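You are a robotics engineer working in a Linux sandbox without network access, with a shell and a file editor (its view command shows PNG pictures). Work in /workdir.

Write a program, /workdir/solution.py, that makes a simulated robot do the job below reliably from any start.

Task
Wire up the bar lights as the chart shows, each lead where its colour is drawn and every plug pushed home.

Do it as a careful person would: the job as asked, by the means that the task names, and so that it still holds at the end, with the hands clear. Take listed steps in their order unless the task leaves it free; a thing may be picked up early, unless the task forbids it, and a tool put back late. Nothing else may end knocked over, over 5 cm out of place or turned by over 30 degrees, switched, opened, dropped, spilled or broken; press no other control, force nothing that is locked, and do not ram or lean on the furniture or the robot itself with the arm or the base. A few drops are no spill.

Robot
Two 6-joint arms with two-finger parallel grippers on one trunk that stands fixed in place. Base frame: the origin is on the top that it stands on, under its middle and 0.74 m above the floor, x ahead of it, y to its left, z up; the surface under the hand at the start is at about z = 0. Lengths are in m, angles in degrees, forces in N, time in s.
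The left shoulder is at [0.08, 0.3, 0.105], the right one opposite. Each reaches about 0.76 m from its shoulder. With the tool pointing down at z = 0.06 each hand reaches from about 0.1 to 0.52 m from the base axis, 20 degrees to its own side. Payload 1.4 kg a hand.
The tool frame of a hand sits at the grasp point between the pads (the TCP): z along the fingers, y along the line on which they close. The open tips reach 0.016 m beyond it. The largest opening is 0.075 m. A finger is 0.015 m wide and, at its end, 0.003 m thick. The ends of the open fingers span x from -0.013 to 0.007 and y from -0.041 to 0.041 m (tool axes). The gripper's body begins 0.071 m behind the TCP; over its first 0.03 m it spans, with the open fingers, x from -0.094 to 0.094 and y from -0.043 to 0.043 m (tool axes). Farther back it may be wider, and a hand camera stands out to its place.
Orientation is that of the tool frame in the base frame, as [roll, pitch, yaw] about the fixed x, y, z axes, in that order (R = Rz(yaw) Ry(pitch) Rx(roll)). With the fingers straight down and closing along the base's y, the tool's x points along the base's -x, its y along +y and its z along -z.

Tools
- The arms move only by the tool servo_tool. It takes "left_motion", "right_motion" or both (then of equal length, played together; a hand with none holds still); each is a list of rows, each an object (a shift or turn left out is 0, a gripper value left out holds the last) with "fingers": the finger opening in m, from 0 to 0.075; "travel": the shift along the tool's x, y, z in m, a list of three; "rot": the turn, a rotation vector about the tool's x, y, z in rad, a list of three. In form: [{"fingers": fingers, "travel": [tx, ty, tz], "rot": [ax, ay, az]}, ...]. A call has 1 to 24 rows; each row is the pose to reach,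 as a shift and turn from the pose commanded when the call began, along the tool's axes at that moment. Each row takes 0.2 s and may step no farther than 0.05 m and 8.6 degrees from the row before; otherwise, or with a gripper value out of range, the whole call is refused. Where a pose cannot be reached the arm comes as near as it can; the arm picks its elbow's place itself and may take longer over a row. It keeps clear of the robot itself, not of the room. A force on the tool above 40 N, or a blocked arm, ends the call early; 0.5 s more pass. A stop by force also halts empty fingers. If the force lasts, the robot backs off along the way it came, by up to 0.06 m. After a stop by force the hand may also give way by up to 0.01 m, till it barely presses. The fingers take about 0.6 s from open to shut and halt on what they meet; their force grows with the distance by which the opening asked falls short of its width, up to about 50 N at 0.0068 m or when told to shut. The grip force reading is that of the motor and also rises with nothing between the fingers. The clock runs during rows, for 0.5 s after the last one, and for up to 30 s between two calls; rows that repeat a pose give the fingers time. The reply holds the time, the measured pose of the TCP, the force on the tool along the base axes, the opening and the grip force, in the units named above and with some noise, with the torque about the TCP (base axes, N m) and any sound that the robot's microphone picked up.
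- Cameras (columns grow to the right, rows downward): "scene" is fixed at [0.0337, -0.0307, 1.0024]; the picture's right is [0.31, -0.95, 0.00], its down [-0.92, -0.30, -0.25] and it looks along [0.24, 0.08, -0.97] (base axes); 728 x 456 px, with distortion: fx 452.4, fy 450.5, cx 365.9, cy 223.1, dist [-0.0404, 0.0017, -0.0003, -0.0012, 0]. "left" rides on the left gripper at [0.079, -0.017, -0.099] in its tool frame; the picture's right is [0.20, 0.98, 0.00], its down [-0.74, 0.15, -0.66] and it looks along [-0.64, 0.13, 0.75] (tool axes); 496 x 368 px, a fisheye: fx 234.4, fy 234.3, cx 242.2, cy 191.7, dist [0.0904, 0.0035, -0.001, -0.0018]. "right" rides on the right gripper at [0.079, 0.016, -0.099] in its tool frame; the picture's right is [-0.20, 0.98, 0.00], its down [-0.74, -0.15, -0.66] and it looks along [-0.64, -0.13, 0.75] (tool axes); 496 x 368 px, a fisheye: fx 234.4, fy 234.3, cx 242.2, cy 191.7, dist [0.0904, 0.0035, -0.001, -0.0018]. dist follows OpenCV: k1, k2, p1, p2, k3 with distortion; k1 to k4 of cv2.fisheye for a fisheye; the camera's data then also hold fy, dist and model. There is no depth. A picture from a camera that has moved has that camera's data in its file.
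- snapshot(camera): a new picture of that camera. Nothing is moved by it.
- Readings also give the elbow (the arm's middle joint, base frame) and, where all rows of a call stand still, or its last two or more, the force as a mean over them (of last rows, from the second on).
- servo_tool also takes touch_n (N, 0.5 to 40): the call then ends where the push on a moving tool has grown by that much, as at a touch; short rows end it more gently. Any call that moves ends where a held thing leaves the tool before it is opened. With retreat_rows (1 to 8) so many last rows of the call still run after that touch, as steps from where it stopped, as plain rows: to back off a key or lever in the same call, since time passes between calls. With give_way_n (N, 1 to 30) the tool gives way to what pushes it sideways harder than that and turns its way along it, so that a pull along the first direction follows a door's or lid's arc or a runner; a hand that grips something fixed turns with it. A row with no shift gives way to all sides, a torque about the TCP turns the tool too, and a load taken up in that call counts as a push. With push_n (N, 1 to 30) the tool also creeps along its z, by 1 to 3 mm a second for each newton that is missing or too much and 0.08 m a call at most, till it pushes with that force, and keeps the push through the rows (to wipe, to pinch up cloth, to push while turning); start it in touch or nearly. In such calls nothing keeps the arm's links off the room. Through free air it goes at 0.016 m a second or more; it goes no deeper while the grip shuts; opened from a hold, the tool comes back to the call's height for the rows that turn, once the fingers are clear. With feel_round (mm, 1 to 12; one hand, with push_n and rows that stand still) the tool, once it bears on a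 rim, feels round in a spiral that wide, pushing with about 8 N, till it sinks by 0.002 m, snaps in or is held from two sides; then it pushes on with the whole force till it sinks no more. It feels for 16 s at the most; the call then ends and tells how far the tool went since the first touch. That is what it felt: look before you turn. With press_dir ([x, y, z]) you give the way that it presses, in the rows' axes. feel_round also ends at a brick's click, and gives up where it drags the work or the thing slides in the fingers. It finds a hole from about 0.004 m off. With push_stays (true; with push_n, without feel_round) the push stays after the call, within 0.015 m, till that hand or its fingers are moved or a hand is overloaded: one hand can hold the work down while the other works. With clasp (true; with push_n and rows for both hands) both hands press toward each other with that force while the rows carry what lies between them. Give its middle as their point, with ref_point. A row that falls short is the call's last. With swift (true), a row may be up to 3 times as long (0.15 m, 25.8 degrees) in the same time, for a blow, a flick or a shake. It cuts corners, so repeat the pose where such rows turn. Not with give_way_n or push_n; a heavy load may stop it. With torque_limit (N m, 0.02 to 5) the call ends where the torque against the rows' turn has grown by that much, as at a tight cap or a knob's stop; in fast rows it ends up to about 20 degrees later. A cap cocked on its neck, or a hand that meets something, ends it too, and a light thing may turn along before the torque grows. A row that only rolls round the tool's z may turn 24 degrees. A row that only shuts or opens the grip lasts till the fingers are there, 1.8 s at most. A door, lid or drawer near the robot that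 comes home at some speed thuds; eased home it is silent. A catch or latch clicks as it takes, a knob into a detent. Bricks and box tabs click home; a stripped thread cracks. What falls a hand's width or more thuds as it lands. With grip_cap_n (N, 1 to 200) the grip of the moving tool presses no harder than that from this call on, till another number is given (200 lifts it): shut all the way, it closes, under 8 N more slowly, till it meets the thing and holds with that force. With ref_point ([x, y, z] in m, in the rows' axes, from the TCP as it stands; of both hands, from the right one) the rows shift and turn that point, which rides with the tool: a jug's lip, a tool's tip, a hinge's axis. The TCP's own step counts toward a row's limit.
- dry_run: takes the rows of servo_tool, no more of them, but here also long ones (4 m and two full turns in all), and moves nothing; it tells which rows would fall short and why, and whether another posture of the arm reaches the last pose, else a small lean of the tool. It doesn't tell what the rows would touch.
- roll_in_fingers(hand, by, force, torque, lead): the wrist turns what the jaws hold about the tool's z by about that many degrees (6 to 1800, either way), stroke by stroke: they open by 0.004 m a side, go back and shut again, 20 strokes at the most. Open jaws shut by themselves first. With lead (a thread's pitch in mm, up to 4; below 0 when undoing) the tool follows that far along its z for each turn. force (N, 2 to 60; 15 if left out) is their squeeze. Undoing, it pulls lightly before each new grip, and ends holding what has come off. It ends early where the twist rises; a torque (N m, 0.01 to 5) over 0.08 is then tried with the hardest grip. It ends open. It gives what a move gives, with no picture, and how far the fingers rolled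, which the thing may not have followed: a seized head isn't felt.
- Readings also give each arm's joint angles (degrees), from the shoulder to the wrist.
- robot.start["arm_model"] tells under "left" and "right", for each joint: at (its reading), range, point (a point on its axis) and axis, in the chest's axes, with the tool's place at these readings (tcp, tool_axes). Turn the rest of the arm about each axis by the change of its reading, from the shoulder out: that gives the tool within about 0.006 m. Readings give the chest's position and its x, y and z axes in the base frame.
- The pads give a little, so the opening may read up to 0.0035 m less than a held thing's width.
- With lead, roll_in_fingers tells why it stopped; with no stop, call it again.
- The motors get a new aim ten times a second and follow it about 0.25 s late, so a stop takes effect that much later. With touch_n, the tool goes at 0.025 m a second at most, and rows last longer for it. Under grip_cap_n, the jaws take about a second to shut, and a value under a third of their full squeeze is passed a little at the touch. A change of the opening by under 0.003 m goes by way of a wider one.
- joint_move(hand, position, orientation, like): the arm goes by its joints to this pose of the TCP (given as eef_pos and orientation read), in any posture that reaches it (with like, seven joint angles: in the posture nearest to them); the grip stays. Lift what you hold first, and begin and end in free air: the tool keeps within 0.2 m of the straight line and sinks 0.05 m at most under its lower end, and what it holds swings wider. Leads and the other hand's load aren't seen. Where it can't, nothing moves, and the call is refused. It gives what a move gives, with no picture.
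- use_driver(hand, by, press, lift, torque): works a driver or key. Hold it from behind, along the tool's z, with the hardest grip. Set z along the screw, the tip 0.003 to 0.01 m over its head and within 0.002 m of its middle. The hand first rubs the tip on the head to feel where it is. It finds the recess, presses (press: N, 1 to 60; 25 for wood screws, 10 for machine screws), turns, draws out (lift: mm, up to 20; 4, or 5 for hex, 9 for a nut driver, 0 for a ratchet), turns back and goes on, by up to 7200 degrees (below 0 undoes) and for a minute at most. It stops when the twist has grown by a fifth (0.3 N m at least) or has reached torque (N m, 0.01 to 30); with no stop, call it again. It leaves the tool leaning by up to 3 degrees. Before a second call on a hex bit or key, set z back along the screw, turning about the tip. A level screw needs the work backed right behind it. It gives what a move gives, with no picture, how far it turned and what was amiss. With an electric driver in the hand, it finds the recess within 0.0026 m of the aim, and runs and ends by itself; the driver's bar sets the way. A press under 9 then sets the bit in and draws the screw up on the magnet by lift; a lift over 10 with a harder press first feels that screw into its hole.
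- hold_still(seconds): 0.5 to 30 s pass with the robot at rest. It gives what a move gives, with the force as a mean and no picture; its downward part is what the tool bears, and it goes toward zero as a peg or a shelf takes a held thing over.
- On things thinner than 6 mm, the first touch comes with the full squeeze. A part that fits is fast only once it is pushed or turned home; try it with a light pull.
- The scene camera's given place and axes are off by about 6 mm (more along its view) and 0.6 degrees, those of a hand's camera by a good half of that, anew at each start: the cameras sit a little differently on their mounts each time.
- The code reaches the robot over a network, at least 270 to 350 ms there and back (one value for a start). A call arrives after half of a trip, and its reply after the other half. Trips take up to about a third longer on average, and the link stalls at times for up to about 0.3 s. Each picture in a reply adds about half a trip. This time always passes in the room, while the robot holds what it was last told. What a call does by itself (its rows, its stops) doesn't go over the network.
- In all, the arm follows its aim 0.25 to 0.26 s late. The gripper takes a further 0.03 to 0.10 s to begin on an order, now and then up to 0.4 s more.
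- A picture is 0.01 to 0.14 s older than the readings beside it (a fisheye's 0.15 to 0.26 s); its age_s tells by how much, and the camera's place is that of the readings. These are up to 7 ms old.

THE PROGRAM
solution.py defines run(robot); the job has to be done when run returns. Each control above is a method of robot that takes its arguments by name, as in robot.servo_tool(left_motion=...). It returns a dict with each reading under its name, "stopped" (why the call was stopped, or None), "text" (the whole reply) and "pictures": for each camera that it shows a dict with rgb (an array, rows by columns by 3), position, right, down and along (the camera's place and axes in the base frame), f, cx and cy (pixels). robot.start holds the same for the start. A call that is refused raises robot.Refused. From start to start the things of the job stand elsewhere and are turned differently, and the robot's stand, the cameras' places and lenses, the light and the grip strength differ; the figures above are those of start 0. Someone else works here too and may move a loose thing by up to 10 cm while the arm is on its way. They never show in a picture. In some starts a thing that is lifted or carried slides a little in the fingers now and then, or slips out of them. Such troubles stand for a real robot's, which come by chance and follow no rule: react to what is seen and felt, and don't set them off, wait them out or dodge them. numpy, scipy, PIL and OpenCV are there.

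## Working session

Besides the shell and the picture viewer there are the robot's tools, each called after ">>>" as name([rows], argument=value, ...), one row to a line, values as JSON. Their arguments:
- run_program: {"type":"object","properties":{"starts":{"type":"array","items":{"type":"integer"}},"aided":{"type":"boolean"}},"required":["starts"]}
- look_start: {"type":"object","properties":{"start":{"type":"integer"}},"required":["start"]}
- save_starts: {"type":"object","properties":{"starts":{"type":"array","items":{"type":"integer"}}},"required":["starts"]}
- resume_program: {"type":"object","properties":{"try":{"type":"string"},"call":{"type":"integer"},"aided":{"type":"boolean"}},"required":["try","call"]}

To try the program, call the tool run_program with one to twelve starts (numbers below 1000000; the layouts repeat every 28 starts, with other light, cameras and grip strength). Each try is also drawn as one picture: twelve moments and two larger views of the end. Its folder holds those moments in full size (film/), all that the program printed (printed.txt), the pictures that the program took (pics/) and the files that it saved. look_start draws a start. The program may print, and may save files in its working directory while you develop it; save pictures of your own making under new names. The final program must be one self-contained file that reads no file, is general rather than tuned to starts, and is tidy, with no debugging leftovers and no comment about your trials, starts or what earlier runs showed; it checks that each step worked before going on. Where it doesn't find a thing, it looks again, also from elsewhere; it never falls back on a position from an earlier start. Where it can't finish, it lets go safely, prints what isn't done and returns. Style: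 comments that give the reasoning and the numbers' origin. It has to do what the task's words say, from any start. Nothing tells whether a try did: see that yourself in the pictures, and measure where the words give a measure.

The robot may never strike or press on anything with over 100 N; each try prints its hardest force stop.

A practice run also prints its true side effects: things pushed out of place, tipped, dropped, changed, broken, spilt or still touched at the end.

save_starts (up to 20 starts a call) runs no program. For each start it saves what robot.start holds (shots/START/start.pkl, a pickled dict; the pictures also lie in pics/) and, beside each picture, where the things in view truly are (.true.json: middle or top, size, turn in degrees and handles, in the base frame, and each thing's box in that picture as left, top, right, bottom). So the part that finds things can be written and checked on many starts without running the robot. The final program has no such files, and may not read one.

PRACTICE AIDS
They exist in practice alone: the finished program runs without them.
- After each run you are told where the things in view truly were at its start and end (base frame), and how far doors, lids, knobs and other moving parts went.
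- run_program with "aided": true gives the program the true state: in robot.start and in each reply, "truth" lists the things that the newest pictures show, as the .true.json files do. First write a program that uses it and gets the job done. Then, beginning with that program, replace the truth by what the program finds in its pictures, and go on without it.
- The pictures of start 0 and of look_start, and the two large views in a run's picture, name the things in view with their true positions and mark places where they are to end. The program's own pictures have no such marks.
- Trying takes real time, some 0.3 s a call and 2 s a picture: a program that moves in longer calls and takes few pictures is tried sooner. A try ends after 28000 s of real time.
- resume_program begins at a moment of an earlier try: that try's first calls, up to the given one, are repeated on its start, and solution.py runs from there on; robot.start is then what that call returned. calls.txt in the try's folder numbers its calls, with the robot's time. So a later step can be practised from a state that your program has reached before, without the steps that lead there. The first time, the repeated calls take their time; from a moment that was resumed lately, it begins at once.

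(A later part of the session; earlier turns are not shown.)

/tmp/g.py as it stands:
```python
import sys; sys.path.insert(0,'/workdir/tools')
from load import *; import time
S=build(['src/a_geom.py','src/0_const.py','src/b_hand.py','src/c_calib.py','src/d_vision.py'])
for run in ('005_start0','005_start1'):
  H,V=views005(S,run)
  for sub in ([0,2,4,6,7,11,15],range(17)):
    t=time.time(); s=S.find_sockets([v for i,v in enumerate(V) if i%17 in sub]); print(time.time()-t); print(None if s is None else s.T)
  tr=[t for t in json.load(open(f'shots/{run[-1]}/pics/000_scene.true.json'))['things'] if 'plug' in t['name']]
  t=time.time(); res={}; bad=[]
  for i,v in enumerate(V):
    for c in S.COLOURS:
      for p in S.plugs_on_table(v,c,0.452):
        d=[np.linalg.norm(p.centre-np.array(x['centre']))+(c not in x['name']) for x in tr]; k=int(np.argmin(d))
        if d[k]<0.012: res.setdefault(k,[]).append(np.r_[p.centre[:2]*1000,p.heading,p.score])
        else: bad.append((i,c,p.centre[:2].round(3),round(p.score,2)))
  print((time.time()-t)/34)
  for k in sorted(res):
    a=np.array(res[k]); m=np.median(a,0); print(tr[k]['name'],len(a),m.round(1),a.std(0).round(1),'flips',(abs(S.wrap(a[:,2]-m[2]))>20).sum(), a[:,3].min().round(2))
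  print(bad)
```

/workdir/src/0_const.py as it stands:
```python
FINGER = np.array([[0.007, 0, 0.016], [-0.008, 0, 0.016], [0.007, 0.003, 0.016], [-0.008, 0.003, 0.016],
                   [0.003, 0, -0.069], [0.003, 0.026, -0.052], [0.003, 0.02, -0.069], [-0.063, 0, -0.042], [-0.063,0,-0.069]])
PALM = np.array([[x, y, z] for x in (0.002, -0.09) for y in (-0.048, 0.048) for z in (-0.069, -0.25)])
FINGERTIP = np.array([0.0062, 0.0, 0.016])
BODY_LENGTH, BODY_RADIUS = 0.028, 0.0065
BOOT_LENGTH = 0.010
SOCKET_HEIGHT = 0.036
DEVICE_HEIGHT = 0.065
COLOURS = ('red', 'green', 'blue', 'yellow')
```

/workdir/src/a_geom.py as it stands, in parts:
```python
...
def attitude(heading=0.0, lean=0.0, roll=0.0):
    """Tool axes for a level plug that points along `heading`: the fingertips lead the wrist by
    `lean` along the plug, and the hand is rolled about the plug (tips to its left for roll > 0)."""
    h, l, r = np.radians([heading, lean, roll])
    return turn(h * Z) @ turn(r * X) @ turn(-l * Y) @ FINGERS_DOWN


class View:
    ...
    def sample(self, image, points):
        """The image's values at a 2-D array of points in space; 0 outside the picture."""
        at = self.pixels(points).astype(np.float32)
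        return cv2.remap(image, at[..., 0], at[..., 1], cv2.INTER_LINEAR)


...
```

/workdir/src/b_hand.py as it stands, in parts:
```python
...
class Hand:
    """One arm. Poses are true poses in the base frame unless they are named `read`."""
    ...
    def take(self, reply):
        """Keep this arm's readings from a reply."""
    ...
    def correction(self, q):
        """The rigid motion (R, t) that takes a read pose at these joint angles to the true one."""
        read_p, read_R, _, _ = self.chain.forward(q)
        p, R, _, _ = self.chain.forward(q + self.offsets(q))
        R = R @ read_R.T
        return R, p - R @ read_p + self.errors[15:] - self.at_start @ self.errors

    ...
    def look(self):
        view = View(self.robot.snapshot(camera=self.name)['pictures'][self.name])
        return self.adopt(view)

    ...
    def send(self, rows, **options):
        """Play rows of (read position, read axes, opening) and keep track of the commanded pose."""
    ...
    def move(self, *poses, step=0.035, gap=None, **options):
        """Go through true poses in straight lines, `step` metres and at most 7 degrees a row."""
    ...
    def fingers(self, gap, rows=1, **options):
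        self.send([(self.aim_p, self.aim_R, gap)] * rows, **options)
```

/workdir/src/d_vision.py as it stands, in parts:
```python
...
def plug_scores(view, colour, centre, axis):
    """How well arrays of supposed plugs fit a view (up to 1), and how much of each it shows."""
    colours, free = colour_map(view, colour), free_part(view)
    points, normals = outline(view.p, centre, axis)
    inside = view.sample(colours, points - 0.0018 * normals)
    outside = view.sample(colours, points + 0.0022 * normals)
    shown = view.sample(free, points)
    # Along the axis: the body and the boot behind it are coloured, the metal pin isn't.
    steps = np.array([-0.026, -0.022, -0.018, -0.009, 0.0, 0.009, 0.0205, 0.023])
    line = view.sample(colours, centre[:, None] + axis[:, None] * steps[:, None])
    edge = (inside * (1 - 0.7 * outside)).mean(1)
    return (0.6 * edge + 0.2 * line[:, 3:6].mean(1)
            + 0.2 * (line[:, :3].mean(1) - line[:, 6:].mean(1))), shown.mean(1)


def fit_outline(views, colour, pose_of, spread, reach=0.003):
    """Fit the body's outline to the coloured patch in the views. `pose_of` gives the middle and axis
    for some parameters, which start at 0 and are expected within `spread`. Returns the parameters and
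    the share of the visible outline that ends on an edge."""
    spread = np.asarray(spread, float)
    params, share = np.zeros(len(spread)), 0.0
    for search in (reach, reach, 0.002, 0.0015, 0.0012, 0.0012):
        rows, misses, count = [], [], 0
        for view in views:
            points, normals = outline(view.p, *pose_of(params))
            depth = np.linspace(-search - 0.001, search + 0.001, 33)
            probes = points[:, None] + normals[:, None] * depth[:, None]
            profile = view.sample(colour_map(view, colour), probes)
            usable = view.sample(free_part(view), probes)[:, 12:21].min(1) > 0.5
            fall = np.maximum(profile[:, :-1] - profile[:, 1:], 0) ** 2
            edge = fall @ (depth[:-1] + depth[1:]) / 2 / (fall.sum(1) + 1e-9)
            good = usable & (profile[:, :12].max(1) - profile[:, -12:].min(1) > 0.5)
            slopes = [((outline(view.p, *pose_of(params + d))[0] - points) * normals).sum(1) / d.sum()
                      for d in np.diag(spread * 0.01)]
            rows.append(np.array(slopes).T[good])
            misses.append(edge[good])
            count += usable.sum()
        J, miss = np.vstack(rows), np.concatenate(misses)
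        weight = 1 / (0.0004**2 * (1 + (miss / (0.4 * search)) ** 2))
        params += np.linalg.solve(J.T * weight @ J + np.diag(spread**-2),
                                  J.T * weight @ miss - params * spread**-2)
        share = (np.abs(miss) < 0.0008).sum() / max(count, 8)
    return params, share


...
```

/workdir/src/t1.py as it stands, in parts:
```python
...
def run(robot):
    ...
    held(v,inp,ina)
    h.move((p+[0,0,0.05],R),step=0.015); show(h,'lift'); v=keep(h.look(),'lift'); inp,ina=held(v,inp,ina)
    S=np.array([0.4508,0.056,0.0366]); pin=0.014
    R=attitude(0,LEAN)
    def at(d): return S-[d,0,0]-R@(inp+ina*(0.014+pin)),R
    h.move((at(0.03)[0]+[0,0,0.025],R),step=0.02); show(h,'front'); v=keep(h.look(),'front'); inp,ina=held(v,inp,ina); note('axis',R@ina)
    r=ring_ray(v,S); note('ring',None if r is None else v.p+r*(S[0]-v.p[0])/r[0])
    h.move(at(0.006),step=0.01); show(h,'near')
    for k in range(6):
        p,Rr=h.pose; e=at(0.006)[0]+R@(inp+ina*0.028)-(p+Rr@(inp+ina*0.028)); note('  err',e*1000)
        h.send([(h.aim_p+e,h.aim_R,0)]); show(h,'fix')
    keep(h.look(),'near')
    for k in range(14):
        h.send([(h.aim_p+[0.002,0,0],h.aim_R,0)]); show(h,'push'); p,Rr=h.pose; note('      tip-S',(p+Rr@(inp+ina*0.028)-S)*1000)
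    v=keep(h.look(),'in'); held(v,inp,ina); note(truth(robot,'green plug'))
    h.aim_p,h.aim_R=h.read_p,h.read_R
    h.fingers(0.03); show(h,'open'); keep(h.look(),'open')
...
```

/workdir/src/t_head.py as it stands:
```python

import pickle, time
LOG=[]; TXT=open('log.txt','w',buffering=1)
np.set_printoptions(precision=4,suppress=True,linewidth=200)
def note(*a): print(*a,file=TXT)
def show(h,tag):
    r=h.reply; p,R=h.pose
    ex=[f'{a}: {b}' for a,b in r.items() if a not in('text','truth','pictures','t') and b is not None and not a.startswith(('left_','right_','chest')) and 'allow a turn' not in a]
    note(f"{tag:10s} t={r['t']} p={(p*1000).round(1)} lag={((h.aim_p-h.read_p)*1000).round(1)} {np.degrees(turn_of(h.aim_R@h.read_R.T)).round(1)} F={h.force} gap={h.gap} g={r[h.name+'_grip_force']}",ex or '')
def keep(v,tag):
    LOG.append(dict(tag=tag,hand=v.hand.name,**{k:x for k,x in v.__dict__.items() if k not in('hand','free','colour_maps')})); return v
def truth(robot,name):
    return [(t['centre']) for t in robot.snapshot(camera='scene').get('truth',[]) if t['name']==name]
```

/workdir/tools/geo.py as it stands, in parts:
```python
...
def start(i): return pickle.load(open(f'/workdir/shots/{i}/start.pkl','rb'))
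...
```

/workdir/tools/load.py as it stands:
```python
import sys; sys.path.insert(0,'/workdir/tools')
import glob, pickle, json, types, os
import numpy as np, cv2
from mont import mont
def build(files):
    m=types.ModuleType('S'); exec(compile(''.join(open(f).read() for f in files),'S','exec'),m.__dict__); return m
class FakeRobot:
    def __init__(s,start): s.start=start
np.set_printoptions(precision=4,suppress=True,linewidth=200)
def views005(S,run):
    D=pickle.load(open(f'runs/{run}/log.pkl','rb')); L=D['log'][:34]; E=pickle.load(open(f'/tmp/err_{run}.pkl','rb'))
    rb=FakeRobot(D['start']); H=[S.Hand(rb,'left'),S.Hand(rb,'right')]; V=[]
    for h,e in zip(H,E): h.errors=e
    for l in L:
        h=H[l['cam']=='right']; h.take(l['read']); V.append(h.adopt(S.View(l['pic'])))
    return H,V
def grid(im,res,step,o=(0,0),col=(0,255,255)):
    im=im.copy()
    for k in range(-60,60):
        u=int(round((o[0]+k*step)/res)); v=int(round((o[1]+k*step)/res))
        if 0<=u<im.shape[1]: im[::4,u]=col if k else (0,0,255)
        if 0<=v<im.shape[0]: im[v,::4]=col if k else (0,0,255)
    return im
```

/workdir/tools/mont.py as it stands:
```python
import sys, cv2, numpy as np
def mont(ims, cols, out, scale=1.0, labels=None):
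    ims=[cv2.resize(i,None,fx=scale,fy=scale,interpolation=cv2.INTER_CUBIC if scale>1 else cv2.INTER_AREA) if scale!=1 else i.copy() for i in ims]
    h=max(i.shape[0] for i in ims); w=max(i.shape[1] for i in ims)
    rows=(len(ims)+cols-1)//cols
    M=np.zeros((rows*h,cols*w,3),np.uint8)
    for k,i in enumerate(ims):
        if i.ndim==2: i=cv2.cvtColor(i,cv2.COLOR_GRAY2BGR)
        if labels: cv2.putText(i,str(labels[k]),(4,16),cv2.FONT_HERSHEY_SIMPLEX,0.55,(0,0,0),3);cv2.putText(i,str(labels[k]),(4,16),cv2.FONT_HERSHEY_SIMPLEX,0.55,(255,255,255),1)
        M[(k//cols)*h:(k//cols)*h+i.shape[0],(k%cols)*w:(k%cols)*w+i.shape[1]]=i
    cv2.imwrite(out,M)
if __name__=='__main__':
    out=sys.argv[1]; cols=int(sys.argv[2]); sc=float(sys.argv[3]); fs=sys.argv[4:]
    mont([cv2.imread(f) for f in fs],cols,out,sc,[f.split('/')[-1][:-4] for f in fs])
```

```bash
cd /workdir; cat > tools/pics.py <<'E'
import sys,glob; sys.path.insert(0,'/workdir/tools')
from load import *
run=sorted(glob.glob(f'/workdir/runs/{sys.argv[1]}*'))[-1]; L=pickle.load(open(run+'/log.pkl','rb'))
mode=sys.argv[2]; idx=[int(a) for a in sys.argv[3:]] or range(len(L))
def f(i):
    im=L[i]['rgb'][...,::-1]
    if L[i]['hand']=='scene': return im
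    if mode=='z': im=im[90:250,150:350]
    return im[::-1,::-1]
sc={'z':2.2,'f':0.9,'b':1.6,'s':0.6}[mode]
mont([cv2.resize(f(i),None,fx=sc,fy=sc,interpolation=cv2.INTER_CUBIC if sc>1 else cv2.INTER_AREA) for i in idx],{'z':4,'f':4,'b':2,'s':6}[mode],'/workdir/v/a.png',1,[f"{i} {L[i]['hand'][0]} {L[i]['tag']}" for i in idx])
E
head -42 runs/006_start0/log.txt | cut -c1-170; python3 tools/pics.py 006 z 0 1 2 3
```

```text
over       t=3.9 p=[278.7  62.5  99.3] lag=[ 1.4 -2.9  0.7] [-0.2 -0.4 -0.5] F=[-2.3  1.8 -1.5] gap=0.0349 g=0.1 
pre        t=5.2 p=[279.   37.   48.9] lag=[-0.8  0.2 -2.2] [ 0.3  0.1 -0.1] F=[-0.2  0.6 -0.1] gap=0.0349 g=0.1 
[(array([0.2797, 0.0204, 0.0065]), 103.05446884431626, 0.7583290934562683)]
z0.008     t=10.7 p=[283.6  15.4  31.8] lag=[0. 0. 0.] [0. 0. 0.] F=[-3.1  7.3 -1.6] gap=0.0349 g=0.0 ['left hand out of reach, approached as far as the arm can: row 20 (
     tip [285.4484  18.4127  15.039 ]
z0.004     t=11.7 p=[283.8  15.2  31.5] lag=[0. 0. 0.] [0. 0. 0.] F=[-1.2  1.3 -0.5] gap=0.0349 g=0.0 ['left hand out of reach, approached as far as the arm can: row 1 (r
     tip [285.6265  18.227   14.7269]
z0.002     t=12.9 p=[285.2  15.3  31.4] lag=[0. 0. 0.] [0. 0. 0.] F=[-1.4  1.3 -0.2] gap=0.0349 g=0.0 ['left hand out of reach, approached as far as the arm can: row 1 (r
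     tip [286.9583  18.3587  14.584 ]
z0         t=13.9 p=[285.3  15.3  31.4] lag=[0. 0. 0.] [0. 0. 0.] F=[-0.9  1.4 -0.9] gap=0.0349 g=0.0 ['left hand out of reach, approached as far as the arm can: row 1 (r
     tip [287.0582  18.3623  14.5873]
z-0.002    t=15.0 p=[286.4  16.4  31.4] lag=[0. 0. 0.] [0. 0. 0.] F=[-0.5  0.   1.3] gap=0.0349 g=0.0 ['left hand out of reach, approached as far as the arm can: row 1 (r
     tip [288.12    19.4484  14.5882]
z-0.004    t=16.0 p=[288.   16.5  30.6] lag=[0. 0. 0.] [0. 0. 0.] F=[ 1.2  0.2 -0.1] gap=0.0349 g=0.1 ['left hand out of reach, approached as far as the arm can: row 1 (r
     tip [289.5625  19.3729  13.7684]
z-0.006    t=17.1 p=[288.3  17.   30.7] lag=[0. 0. 0.] [0. 0. 0.] F=[ 2.4 -5.1  1. ] gap=0.0349 g=0.0 ['left hand out of reach, approached as far as the arm can: row 1 (r
     tip [289.8953  19.8758  13.8862]
z-0.008    t=18.2 p=[288.   17.   30.4] lag=[0. 0. 0.] [0. 0. 0.] F=[-0.2  1.4  0.2] gap=0.0349 g=0.0 ['left hand out of reach, approached as far as the arm can: row 1 (r
     tip [289.5706  19.9347  13.5795]
back       t=19.2 p=[288.9  17.6  30.5] lag=[0. 0. 0.] [0. 0. 0.] F=[ 1.8 -1.9  0.3] gap=0.0349 g=0.0 ['left hand out of reach, approached as far as the arm can: row 1 (r
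shut       t=20.9 p=[287.2  22.   32.5] lag=[ 1.7 -4.4 -2.2] [-1.2 -0.3  0.1] F=[-0.1  0.6  2.1] gap=0.0002 g=38.9 
held [ 0.5392 -2.4517  1.4357] [-0.5712  0.088 ] 0.14814814814814814
lift       t=23.1 p=[288.1  22.4  64.3] lag=[0. 0. 0.] [0. 0. 0.] F=[-0.5 -0.1 -1.2] gap=0.0002 g=38.2 ['left hand out of reach, approached as far as the arm can: row 4 (
held [0. 0. 0.] [0. 0.] 0.0
front      t=26.2 p=[396.4  57.1  92. ] lag=[ 1.8 -1.  -2.7] [ 0.7  1.1 -1.4] F=[-0.6  1.3 -0.3] gap=0.0002 g=38.7 
held [0. 0. 0.] [0. 0.] 0.0
axis [ 0.9994 -0.     -0.035 ]
ring [0.4508 0.0575 0.0363]
near       t=28.4 p=[418.   59.8  68.4] lag=[ 4.2 -3.9 -4.5] [ 0.5  0.9 -1.6] F=[-1.6  0.8  0. ] gap=0.0002 g=38.6 
  err [ 3.7463 -4.1747 -4.965 ]
fix        t=29.5 p=[422.5  55.7  64.1] lag=[ 3.4 -3.9 -5.3] [ 0.6  1.  -1.7] F=[-2.1  1.4 -0.9] gap=0.0002 g=38.5 
  err [-0.8059 -0.0728 -0.7824]
fix        t=30.6 p=[423.4  55.4  64.3] lag=[ 1.7 -3.7 -6.2] [ 0.7  1.1 -1.7] F=[-1.5  0.3  0.6] gap=0.0002 g=38.7 
  err [-1.736   0.2018 -0.9482]
fix        t=31.6 p=[423.   54.7  63.5] lag=[ 0.3 -2.8 -6.4] [ 0.7  1.2 -1.5] F=[ 0.7 -1.9  0.4] gap=0.0002 g=38.8 
  err [-1.3903  1.0107 -0.2215]
fix        t=32.7 p=[421.   55.7  60.5] lag=[ 0.9 -2.8 -3.6] [ 0.6  0.9 -1.5] F=[ 1.7 -1.9  0. ] gap=0.0002 g=38.9 
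  err [ 0.7756 -0.0318  2.8885]
fix        t=33.8 p=[420.3  56.5  60.8] lag=[ 2.4 -3.6 -1. ] [ 0.4  0.7 -1.5] F=[ 0.   0.2 -0.7] gap=0.0002 g=39.0 
  err [ 1.5678 -0.9138  2.7212]
fix        t=34.8 p=[423.1  54.2  66.1] lag=[ 1.3 -2.2 -3.6] [ 0.7  1.1 -1.5] F=[-0.9  1.9 -1. ] gap=0.0002 g=38.1 
push       t=36.3 p=[425.   54.1  67.9] lag=[ 1.4 -2.1 -5.4] [ 0.8  1.3 -1.6] F=[-1.6  1.5 -0.4] gap=0.0002 g=38.7 
```

View /workdir/v/a.png

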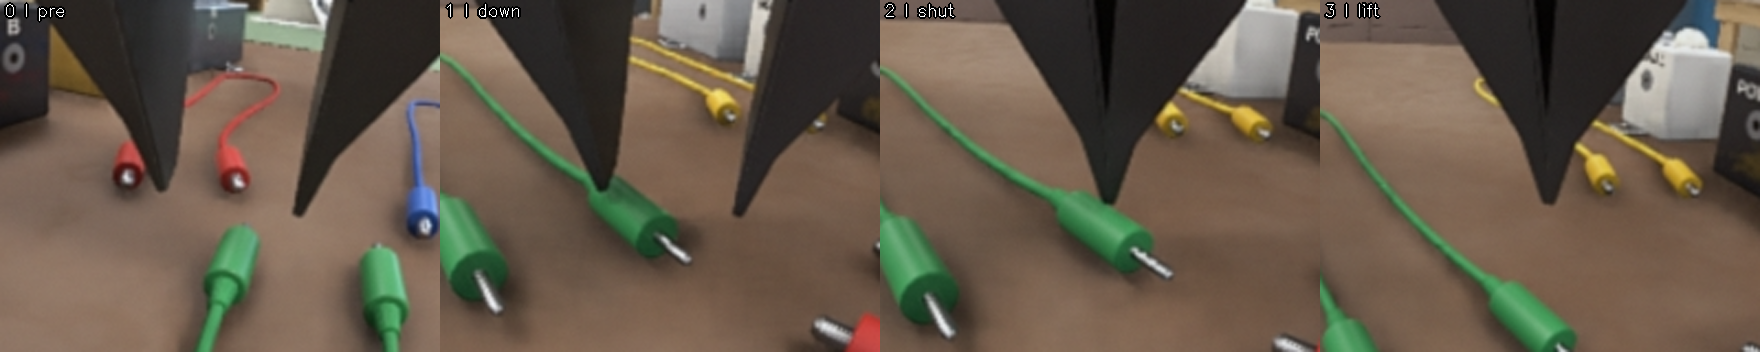

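```bash
cd /workdir; python3 - <<'E'
s=open('src/d_vision.py').read()
a=s.index("    # Along the axis: the body and the boot"); b=s.index("def fit_outline")
s=s[:a]+'''    # Just beyond the outline the boot has the lead's colour and the metal pin hasn't.
    beyond = np.array([0.0015, 0.003, 0.0045])[:, None]
    pin, boot = (view.sample(colours, points[:, k:k + 2].mean(1)[:, None]
                             + normals[:, k:k + 2].mean(1)[:, None] * beyond).mean(1) for k in (3, 18))
    filled = view.sample(colours, centre[:, None] + axis[:, None] * np.array([[-0.009], [0], [0.009]]))
    edge = (inside * (1 - 0.7 * outside)).mean(1)
    return 0.6 * edge + 0.2 * filled.mean(1) + 0.2 * (boot - pin), shown.mean(1)


'''+s[b:]
open('src/d_vision.py','w').write(s)
s=open('src/t1.py').read()
s=s.replace("for k in range(6):","for k in range(10):")
open('src/t1.py','w').write(s)
E
python3 /tmp/g.py | grep -E "plug|\(" | cut -c1-200
cat src/a_geom.py src/0_const.py src/b_hand.py src/c_calib.py src/d_vision.py src/t_head.py src/t1.py > solution.py
```

```text
red plug 9 [315.8 -52.  121.    0.9] [1.  0.7 0.4 0.1] flips 0 0.72
red plug 18 [355.1 -28.1 121.1   0.9] [0.7 0.9 0.5 0.1] flips 0 0.69
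green plug 5 [236.5  14.2 -76.4   0.9] [ 1.6  3.1 68.8  0.1] flips 1 0.74
green plug 6 [281.3  24.1 -76.9   0.9] [0.8 1.3 0.3 0. ] flips 0 0.83
yellow plug 12 [ 366.3  133.  -105.1    0.9] [1.2 2.9 2.3 0.1] flips 0 0.63
yellow plug 8 [ 411.   122.1 -106.2    0.8] [1.9 2.3 3.  0.1] flips 0 0.71
blue plug 3 [182.5 -62.   95.6   0.9] [0.8 4.3 0.4 0. ] flips 0 0.85
blue plug 4 [229.1 -54.4  95.2   0.9] [0.8 1.8 0.3 0.1] flips 0 0.81
[(12, 'yellow', array([ 0.49 , -0.133]), 0.72), (17, 'yellow', array([ 0.452, -0.203]), 0.74), (21, 'yellow', array([ 0.449, -0.147]), 0.72), (22, 'yellow', array([ 0.463, -0.209]), 0.77), (23, 'yello
red plug 16 [ 393.9 -209.3  108.2    0.9] [0.9 1.8 0.9 0.1] flips 0 0.64
red plug 22 [ 436.8 -194.6  108.4    0.8] [ 1.6  2.9 49.9  0.1] flips 2 0.6
green plug 4 [ 237.1   33.3 -123.     0.9] [1.4 0.9 0.2 0. ] flips 0 0.92
green plug 6 [ 275.    12.4 -123.3    0.9] [1.3 1.1 0.5 0. ] flips 0 0.91
yellow plug 2 [ 277.   -57.  -111.8    0.8] [1.9 0.1 0.4 0. ] flips 0 0.84
yellow plug 3 [ 294.4  -72.9 -101.2    0.9] [1.4 1.4 1.8 0.1] flips 0 0.8
blue plug 2 [ 200.1 -130.8   77.4    0.9] [1.5 3.  0.2 0. ] flips 0 0.89
blue plug 3 [ 244.2 -140.5   77.1    0.9] [1.3 2.1 0.  0. ] flips 0 0.87
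[(14, 'yellow', array([ 0.503, -0.241]), 0.73), (18, 'yellow', array([ 0.455, -0.247]), 0.74), (22, 'yellow', array([ 0.508, -0.244]), 0.71), (28, 'yellow', array([ 0.451, -0.302]), 0.74)]
```

>>> run_program(starts=[0], aided=true)

```text
start 0: the program ran to its end; ended at 59 s after 53 calls; force stops 0; side effects: none; picture: runs/007_start0/film.png
truly, at the start (base frame, m): red lead middle [0.38, -0.183, 0.002]; red plug middle [0.317, -0.052, 0.007], turned -176.0 degrees; red plug middle [0.356, -0.028, 0.007], turned 95.0 degrees; green lead middle [0.226, 0.167, 0.002]; green plug middle [0.238, 0.012, 0.007], turned -180.0 degrees; green plug middle [0.283, 0.022, 0.007], turned 18.0 degrees; yellow lead middle [0.393, 0.276, 0.002]; yellow plug middle [0.368, 0.132, 0.007], turned 150.0 degrees; yellow plug middle [0.413, 0.12, 0.007], turned 112.0 degrees; blue lead middle [0.221, -0.208, 0.002]; blue plug middle [0.184, -0.058, 0.007], turned 177.0 degrees; blue plug middle [0.23, -0.054, 0.007], turned 12.0 degrees; wiring chart middle [0.678, 0.002, 0.133], turned -89.0 degrees
truly, at the end (base frame, m): red lead middle [0.38, -0.183, 0.002]; red plug middle [0.317, -0.052, 0.007], turned -176.0 degrees; red plug middle [0.356, -0.028, 0.007], turned 95.0 degrees; green lead middle [0.273, 0.146, 0.008]; green plug middle [0.239, 0.005, 0.007], turned -161.0 degrees; green plug middle [0.431, 0.057, 0.039], turned 109.0 degrees; yellow lead middle [0.393, 0.276, 0.002]; yellow plug middle [0.368, 0.132, 0.007], turned 150.0 degrees; yellow plug middle [0.413, 0.12, 0.007], turned 112.0 degrees; blue lead middle [0.221, -0.208, 0.002]; blue plug middle [0.184, -0.058, 0.007], turned 177.0 degrees; blue plug middle [0.23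, -0.054, 0.007], turned 12.0 degrees; wiring chart middle [0.678, 0.002, 0.133], turned -89.0 degrees
```

```bash
cd /workdir; cat runs/007_start0/log.txt | cut -c1-150 | sed -e ':a;N;$!ba;s/\n  *\(tip\|err\)/ \1/g'; python3 tools/pics.py 007 z
```

```text
over       t=3.9 p=[277.8  62.1  98.7] lag=[ 2.2 -2.5  1.3] [-0.5 -0.1 -0.3] F=[-1.5  1.6 -1. ] gap=0.0349 g=0.1 
pre        t=5.1 p=[279.6  37.3  49.3] lag=[-1.4 -0.1 -2.5] [ 0.3  0.4 -0. ] F=[-3.6  2.5 -1.3] gap=0.0349 g=0.1 
[(array([0.2797, 0.0205, 0.0065]), -76.717229207843, 0.9668864607810974)]
z0.008     t=7.1 p=[277.2  33.3  26.8] lag=[-0.7  0.4 -2.1] [0.3 0.3 0.4] F=[ 2.2 -0.8  0.7] gap=0.0349 g=0.0  tip [278.1277  29.7626  10.0726]
z0.004     t=8.2 p=[277.2  33.6  22.3] lag=[-0.5  0.1 -1.5] [0.3 0.3 0.4] F=[ 0.7 -1.2  2.4] gap=0.0349 g=0.0  tip [278.0424  30.0904   5.5354]
z0.002     t=9.2 p=[276.8  33.6  20.7] lag=[-0.2  0.1 -1.9] [0.2 0.2 0.4] F=[-1.6  3.   1. ] gap=0.0349 g=0.0  tip [277.6785  30.1223   3.9166]
z0         t=10.2 p=[277.3  33.1  19.8] lag=[-0.7  0.6 -3. ] [0.2 0.2 0.4] F=[ 4.1 -1.9  2.4] gap=0.0349 g=0.1  tip [278.1495  29.6072   3.022 ]
z-0.002    t=11.3 p=[277.7  33.4  19.7] lag=[-1.1  0.2 -4.9] [0.3 0.3 0.3] F=[0.5 0.2 4.1] gap=0.0349 g=0.2  tip [278.5856  29.8966   2.9275]
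z-0.004    t=12.4 p=[277.8  33.6  19.6] lag=[-1.2  0.  -6.9] [0.3 0.3 0.3] F=[0.2 1.5 5.9] gap=0.0349 g=0.7  tip [278.6782  30.0971   2.8216]
z-0.006    t=13.4 p=[277.7  33.4  19.5] lag=[-1.1  0.2 -8.8] [0.3 0.3 0.3] F=[-0.9  2.7  8. ] gap=0.0349 g=0.9  tip [278.5811  29.9186   2.7346]
z-0.008    t=14.5 p=[277.4  33.1  19.4] lag=[ -0.8   0.5 -10.7] [0.4 0.1 0.3] F=[-0.5  3.2  9.1] gap=0.0349 g=0.4  tip [278.2222  29.5682   2.6466]
back       t=15.5 p=[277.5  33.3  19.7] lag=[-0.9  0.3 -3.9] [0.4 0.1 0.3] F=[0.  2.  3.6] gap=0.0349 g=1.0 
shut       t=17.3 p=[277.4  33.7  19.4] lag=[-0.8 -0.1 -3.6] [ 0.3  0.  -0.1] F=[-0.7  0.3  2.1] gap=0.0115 g=49.7 
held [-0.2251  0.4845 -0.4562] [0.6261 0.1519] 0.5
lift       t=19.5 p=[277.8  34.5  65.6] lag=[-0.2 -0.8  3.9] [-0.5 -0.4 -0. ] F=[-0.1  0.3 -2.5] gap=0.0115 g=50.5 
held [ 0.4125  1.2999 -0.5169] [1.7768 0.5108] 0.625
front      t=23.1 p=[378.9  55.2  74.5] lag=[ 1.5 -0.3  1. ] [-0.3 -0.   0.4] F=[-1.6  2.7 -1.9] gap=0.0116 g=50.4 
held [-0.3946 -0.5964  0.0841] [-2.3788  0.0591] 0.625
axis [ 1.     -0.0083  0.0051]
ring None
near       t=25.3 p=[401.7  57.2  49.4] lag=[ 2.1 -1.7 -0.4] [-0.2  0.1 -0.1] F=[-1.5  1.5  0.3] gap=0.0116 g=49.8  err [ 2.0807 -1.7671 -0.377 ]
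fix        t=26.3 p=[403.6  55.1  48.6] lag=[ 2.3 -1.4  0.1] [-0.2  0.1 -0.1] F=[-1.9  1.9 -1.1] gap=0.0116 g=49.8  err [0.1846 0.3094 0.4784]
fix        t=27.3 p=[404.7  55.7  48.9] lag=[ 1.3 -1.6  0.2] [-0.2  0.1 -0.1] F=[-2.2  2.1 -2. ] gap=0.0116 g=49.8  err [-0.9209 -0.2969  0.1841]
fix        t=28.4 p=[404.3  55.3  48.8] lag=[ 0.7 -1.5  0.5] [-0.2  0.1 -0.1] F=[-1.5  0.8  0.3] gap=0.0116 g=50.0  err [-0.6019  0.1128  0.2938]
fix        t=29.4 p=[403.9  54.7  48.7] lag=[ 0.5 -0.8  0.9] [-0.2  0.1 -0. ] F=[ 0.5  0.7 -0.6] gap=0.0116 g=49.7  err [-0.1916  0.7968  0.3937]
fix        t=30.4 p=[403.8  54.7  48.7] lag=[ 0.4 -0.   1.3] [-0.2  0.1 -0. ] F=[-0.7 -0.3 -0.9] gap=0.0116 g=50.2  err [-0.0943  0.7616  0.3753]
fix        t=31.4 p=[403.8  54.7  48.7] lag=[0.3 0.7 1.7] [-0.2  0.1 -0. ] F=[ 0.9 -0.2  0.3] gap=0.0115 g=50.1  err [-0.0943  0.7616  0.3753]
fix        t=32.5 p=[404.3  55.8  49.2] lag=[-0.2  0.4  1.6] [-0.2  0.2 -0.1] F=[ 4.3 -4.4 -0.4] gap=0.0115 g=50.5  err [-0.5482 -0.4013 -0.2027]
fix        t=33.5 p=[404.1  55.7  49. ] lag=[-0.6  0.1  1.6] [-0.2  0.1 -0.1] F=[ 1.2 -0.9  0.3] gap=0.0115 g=50.2  err [-0.3877 -0.3266  0.0939]
fix        t=34.5 p=[403.7  55.3  49.1] lag=[-0.6  0.2  1.6] [-0.2  0.1 -0. ] F=[ 1.3 -1.9 -0.2] gap=0.0115 g=50.1  err [-0.001   0.2025 -0.0157]
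fix        t=35.6 p=[403.8  55.5  49. ] lag=[-0.7  0.2  1.6] [-0.2  0.1 -0. ] F=[ 0.3 -0.7 -0.4] gap=0.0115 g=50.2 
push       t=37.2 p=[404.4  56.1  48.8] lag=[ 0.7 -0.4  1.7] [-0.2  0.1 -0.1] F=[-4.1  2.4 -1.4] gap=0.0115 g=50.3  tip-S [-5.3035  0.6979 -0.2103]
push       t=38.2 p=[405.7  56.5  49.5] lag=[ 1.5 -0.8  1.1] [-0.2  0.2 -0.1] F=[-0.9  1.1 -0.9] gap=0.0115 g=49.6  tip-S [-4.0408  1.1186  0.4869]
push       t=39.4 p=[407.9  56.2  50.9] lag=[ 1.3 -0.5 -0.3] [-0.   0.3 -0.1] F=[-3.7  3.9 -2.2] gap=0.0115 g=50.0  tip-S [-1.7908  0.7665  1.9427]
push       t=40.5 p=[409.6  56.3  50.8] lag=[ 1.6 -0.6 -0.3] [-0.   0.3 -0.1] F=[-4.3  5.3 -1. ] gap=0.0115 g=50.3  tip-S [-0.08    0.9144  1.925 ]
push       t=41.5 p=[411.3  56.8  50.6] lag=[ 1.9 -1.1 -0.1] [-0.1  0.3 -0.2] F=[-3.8  2.8  0.3] gap=0.0115 g=49.9  tip-S [1.6093 1.4713 1.6831]
push       t=42.6 p=[412.6  56.6  49.2] lag=[ 2.6 -0.9  1.3] [-0.2  0.2 -0.1] F=[-1.4  1.2 -0.5] gap=0.0115 g=49.4  tip-S [2.9215 1.2298 0.1793]
push       t=43.6 p=[413.6  56.9  49.9] lag=[ 3.7 -1.2  0.5] [-0.4 -0.1 -0.1] F=[-4.3  2.9 -0.3] gap=0.0115 g=50.2  tip-S [3.7755 1.6038 0.6918]
push       t=44.6 p=[414.5  57.2  49.8] lag=[ 4.7 -1.5  0.5] [-0.4 -0.2 -0. ] F=[-2.5  1.1 -0.7] gap=0.0115 g=49.4  tip-S [4.7409 1.8349 0.5918]
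push       t=45.7 p=[414.8  57.2  50.1] lag=[ 6.5 -1.5  0.2] [-0.6 -0.6  0.1] F=[-4.5  2.1  1.5] gap=0.0115 g=50.1  tip-S [4.9212 1.7395 0.5777]
push       t=46.8 p=[415.3  57.   50.2] lag=[ 8.  -1.3  0. ] [-0.6 -1.   0.4] F=[-5.4  1.4  0.9] gap=0.0115 g=49.7  tip-S [5.3605 1.3962 0.4415]
push       t=47.9 p=[415.8  57.2  50.4] lag=[ 9.6 -1.5 -0.2] [-0.6 -1.3  0.5] F=[-4.8  1.   1.3] gap=0.0115 g=49.8  tip-S [5.7217 1.5178 0.3939]
push       t=48.9 p=[415.9  57.4  50.7] lag=[11.5 -1.7 -0.6] [-0.8 -1.6  0.6] F=[-5.1  2.   1.9] gap=0.0115 g=50.0  tip-S [5.7548 1.6628 0.5177]
push       t=49.9 p=[416.4  57.6  50.9] lag=[13.  -1.9 -0.8] [-0.8 -1.9  0.7] F=[-5.6  2.7  0.6] gap=0.0115 g=49.9  tip-S [6.2153 1.7699 0.4902]
push       t=51.0 p=[418.9  57.6  50.7] lag=[12.5 -1.9 -0.6] [-0.7 -1.8  0.7] F=[-9.1  6.7  1.1] gap=0.0115 g=49.6  tip-S [8.7419 1.8027 0.3315]
held [ 0.421   0.7791 -0.1942] [-4.0757  0.1398] 0.625
[[0.239, 0.005, 0.007], [0.431, 0.056, 0.041]]
open       t=54.0 p=[417.7  56.8  50.8] lag=[ 1.2  0.8 -0.1] [ 0.1 -0.   0.3] F=[-0.5  1.3 -0.3] gap=0.0295 g=0.0 
[[0.239, 0.005, 0.007], [0.431, 0.057, 0.039]]
```

View /workdir/v/a.png

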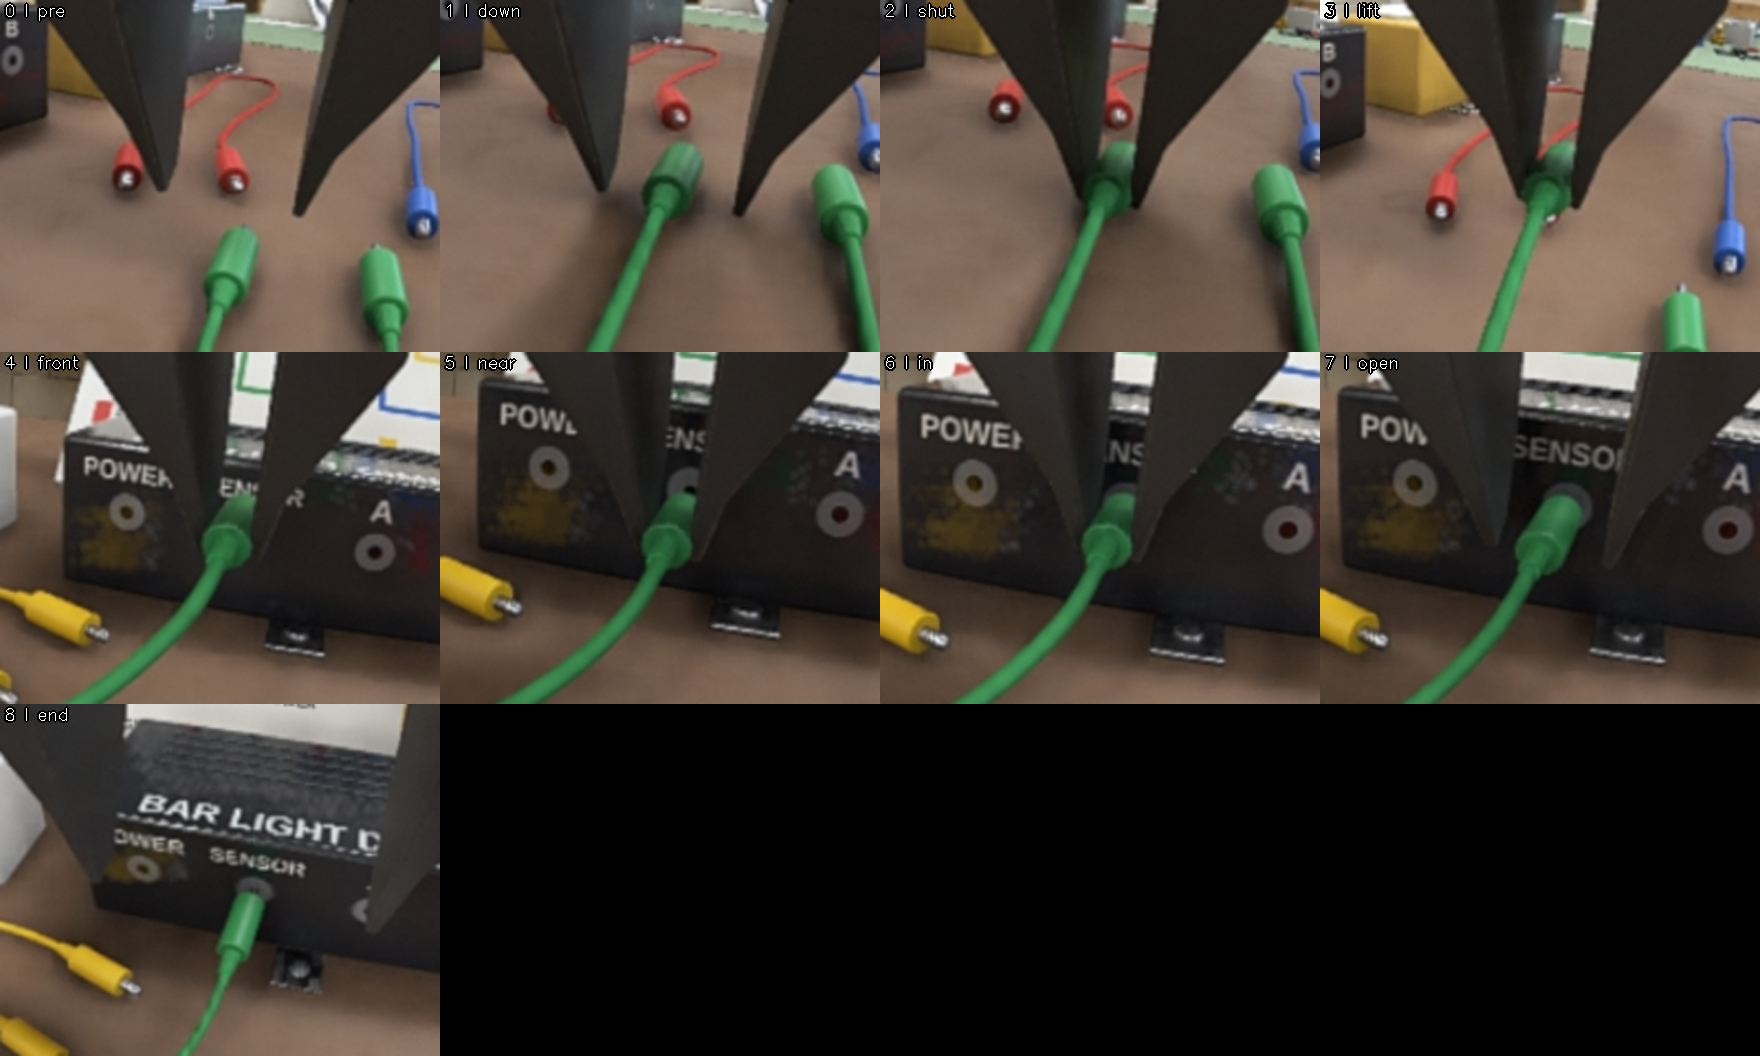

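```bash
cd /workdir; sed -n 18,36p runs/007_start0/calls.txt | tr '\n' ';'; cat >> src/t_head.py <<'E'
class _R:
    def __init__(s,robot,n):
        s.__dict__['r']=robot; s.__dict__['start']=pickle.load(open(f'/workdir/shots/{n}/start.pkl','rb'))
    def __getattr__(s,k): return getattr(s.r,k)
def resumed(robot,n,errs):
    H=[Hand(_R(robot,n),x) for x in ('left','right')]
    for h,e in zip(H,errs):
        h.errors=e; h.take(robot.start); h.aim_p,h.aim_R=h.read_p,h.read_R; h.aim_gap=0 if h.gap<0.014 else h.gap
    return H
E
cat > src/t2.py <<'E'
def run(robot):
  try:
    h=resumed(robot,0,pickle.load(open('/tmp/err_005_start0.pkl','rb')))[0]; show(h,'start')
    for n in (10,15,20,30):
        d=(h.aim_R.T@h.correction(h.q)[0].T@X).tolist()
        h.send([(h.aim_p,h.aim_R,0)]*(10 if n>10 else 3),push_n=n,press_dir=d,**({'feel_round':3} if n==10 else {})); show(h,f'push{n}'); note(truth(robot,'green plug')); keep(h.look(),f'p{n}')
    h.fingers(0.03); show(h,'open'); keep(h.look(),'open')
    p,R=h.pose; h.move((p+[-0.01,0,0.06],R),(np.array([0.38,0.056,0.12]),attitude(0,5)),gap=0.03); h.fingers(0.075); keep(h.look(),'end'); note(truth(robot,'green plug'))
  finally:
    pickle.dump(LOG,open('log.pkl','wb'))
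E
cat src/a_geom.py src/0_const.py src/b_hand.py src/c_calib.py src/d_vision.py src/t_head.py src/t2.py > solution.py
```

```text
18 23.1 s servo_tool;19 23.4 s snapshot;20 25.3 s servo_tool;21 26.3 s servo_tool;22 27.3 s servo_tool;23 28.4 s servo_tool;24 29.4 s servo_tool;25 30.4 s servo_tool;26 31.4 s servo_tool;27 32.5 s servo_tool;28 33.5 s servo_tool;29 34.5 s servo_tool;30 35.6 s servo_tool;31 36.0 s snapshot;32 37.2 s servo_tool;33 38.2 s servo_tool;34 39.4 s servo_tool;35 40.5 s servo_tool;36 41.5 s servo_tool;
```

>>> resume_program(try="runs/007_start0", call=30, aided=true)

```text
start 0: the program ran to its end; ended at 73 s after 18 calls; force stops 0; side effects: none; picture: runs/008_start0/film.png
truly, at the start (base frame, m): red lead middle [0.38, -0.183, 0.002]; red plug middle [0.317, -0.052, 0.007], turned -176.0 degrees; red plug middle [0.356, -0.028, 0.007], turned 95.0 degrees; green lead middle [0.226, 0.167, 0.002]; green plug middle [0.238, 0.012, 0.007], turned -180.0 degrees; green plug middle [0.283, 0.022, 0.007], turned 18.0 degrees; yellow lead middle [0.393, 0.276, 0.002]; yellow plug middle [0.368, 0.132, 0.007], turned 150.0 degrees; yellow plug middle [0.413, 0.12, 0.007], turned 112.0 degrees; blue lead middle [0.221, -0.208, 0.002]; blue plug middle [0.184, -0.058, 0.007], turned 177.0 degrees; blue plug middle [0.23, -0.054, 0.007], turned 12.0 degrees; wiring chart middle [0.678, 0.002, 0.133], turned -89.0 degrees
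truly, at the end (base frame, m): red lead middle [0.38, -0.183, 0.002]; red plug middle [0.317, -0.052, 0.007], turned -176.0 degrees; red plug middle [0.356, -0.028, 0.007], turned 95.0 degrees; green lead middle [0.274, 0.144, 0.007]; green plug middle [0.238, 0.004, 0.007], turned -161.0 degrees; green plug middle [0.429, 0.056, 0.038], turned -167.0 degrees; yellow lead middle [0.393, 0.276, 0.002]; yellow plug middle [0.368, 0.132, 0.007], turned 150.0 degrees; yellow plug middle [0.413, 0.12, 0.007], turned 112.0 degrees; blue lead middle [0.221, -0.208, 0.002]; blue plug middle [0.184, -0.058, 0.007], turned 177.0 degrees; blue plug middle [0.23, -0.054, 0.007], turned 12.0 degrees; wiring chart middle [0.678, 0.002, 0.133], turned -89.0 degrees
```

```bash
cd /workdir; d=$(ls -d runs/008*); cat $d/log.txt | cut -c1-400; python3 tools/pics.py 008 z 0 3 4 5
```

```text
start      t=35.6 p=[403.7  55.4  48.8] lag=[0. 0. 0.] [0. 0. 0.] F=[ 0.9 -0.7 -0.3] gap=0.0114 g=49.8 ["arm_model: {'left': {'at': [0.38, 26.06, 0.0, 73.61, 82.48, 89.72, 0.39], 'range': [[-148.0, 173.0], [-88.0, 118.0], [0.0, 0.0], [2.0, 175.0], [-88.0, 88.0], [2.0, 178.0], [-118.0, 118.0]], 'point': [[0.06, 0.3, -0.0409], [0.08, 0.2998, 0.0], [0.08, 0.2998, 0.0], [0.196, 0.2991, 0.2372], [0.447
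push10     t=55.1 p=[425.2  56.8  53.4] lag=[0. 0. 0.] [0. 0. 0.] F=[-19.7   7.2   3.3] gap=0.0115 g=49.5 ['the left tool went since the first touch: [0.004, -0.0001, 0.0028]']
[[0.238, 0.005, 0.007], [0.434, 0.057, 0.043]]
push15     t=58.9 p=[426.3  57.   54.3] lag=[0. 0. 0.] [0. 0. 0.] F=[-15.9   3.8   7.2] gap=0.0115 g=50.0 
[[0.238, 0.005, 0.007], [0.434, 0.057, 0.043]]
push20     t=62.7 p=[428.6  57.3  54.7] lag=[0. 0. 0.] [0. 0. 0.] F=[-20.    3.5   7.6] gap=0.0115 g=50.5 
[[0.238, 0.005, 0.007], [0.434, 0.057, 0.043]]
push30     t=66.5 p=[430.3  57.1  58.9] lag=[0. 0. 0.] [0. 0. 0.] F=[-35.5   9.5   1.4] gap=0.0115 g=50.1 
[[0.238, 0.005, 0.007], [0.43, 0.058, 0.046]]
open       t=69.2 p=[413.6  53.8  62.3] lag=[0. 0. 0.] [0. 0. 0.] F=[ 3.8 -2.   0.4] gap=0.0296 g=0.1 ['stopped: stopped in row 1 (left hand): the arm was blocked (hand on something outside); the commanded pose is now the measured one', 'stops so far: 1', 'stopped in row 1 (left hand): the arm was blocked (hand on something outside); the commanded pose is now the measured one']
[[0.238, 0.004, 0.007], [0.429, 0.056, 0.038]]
```

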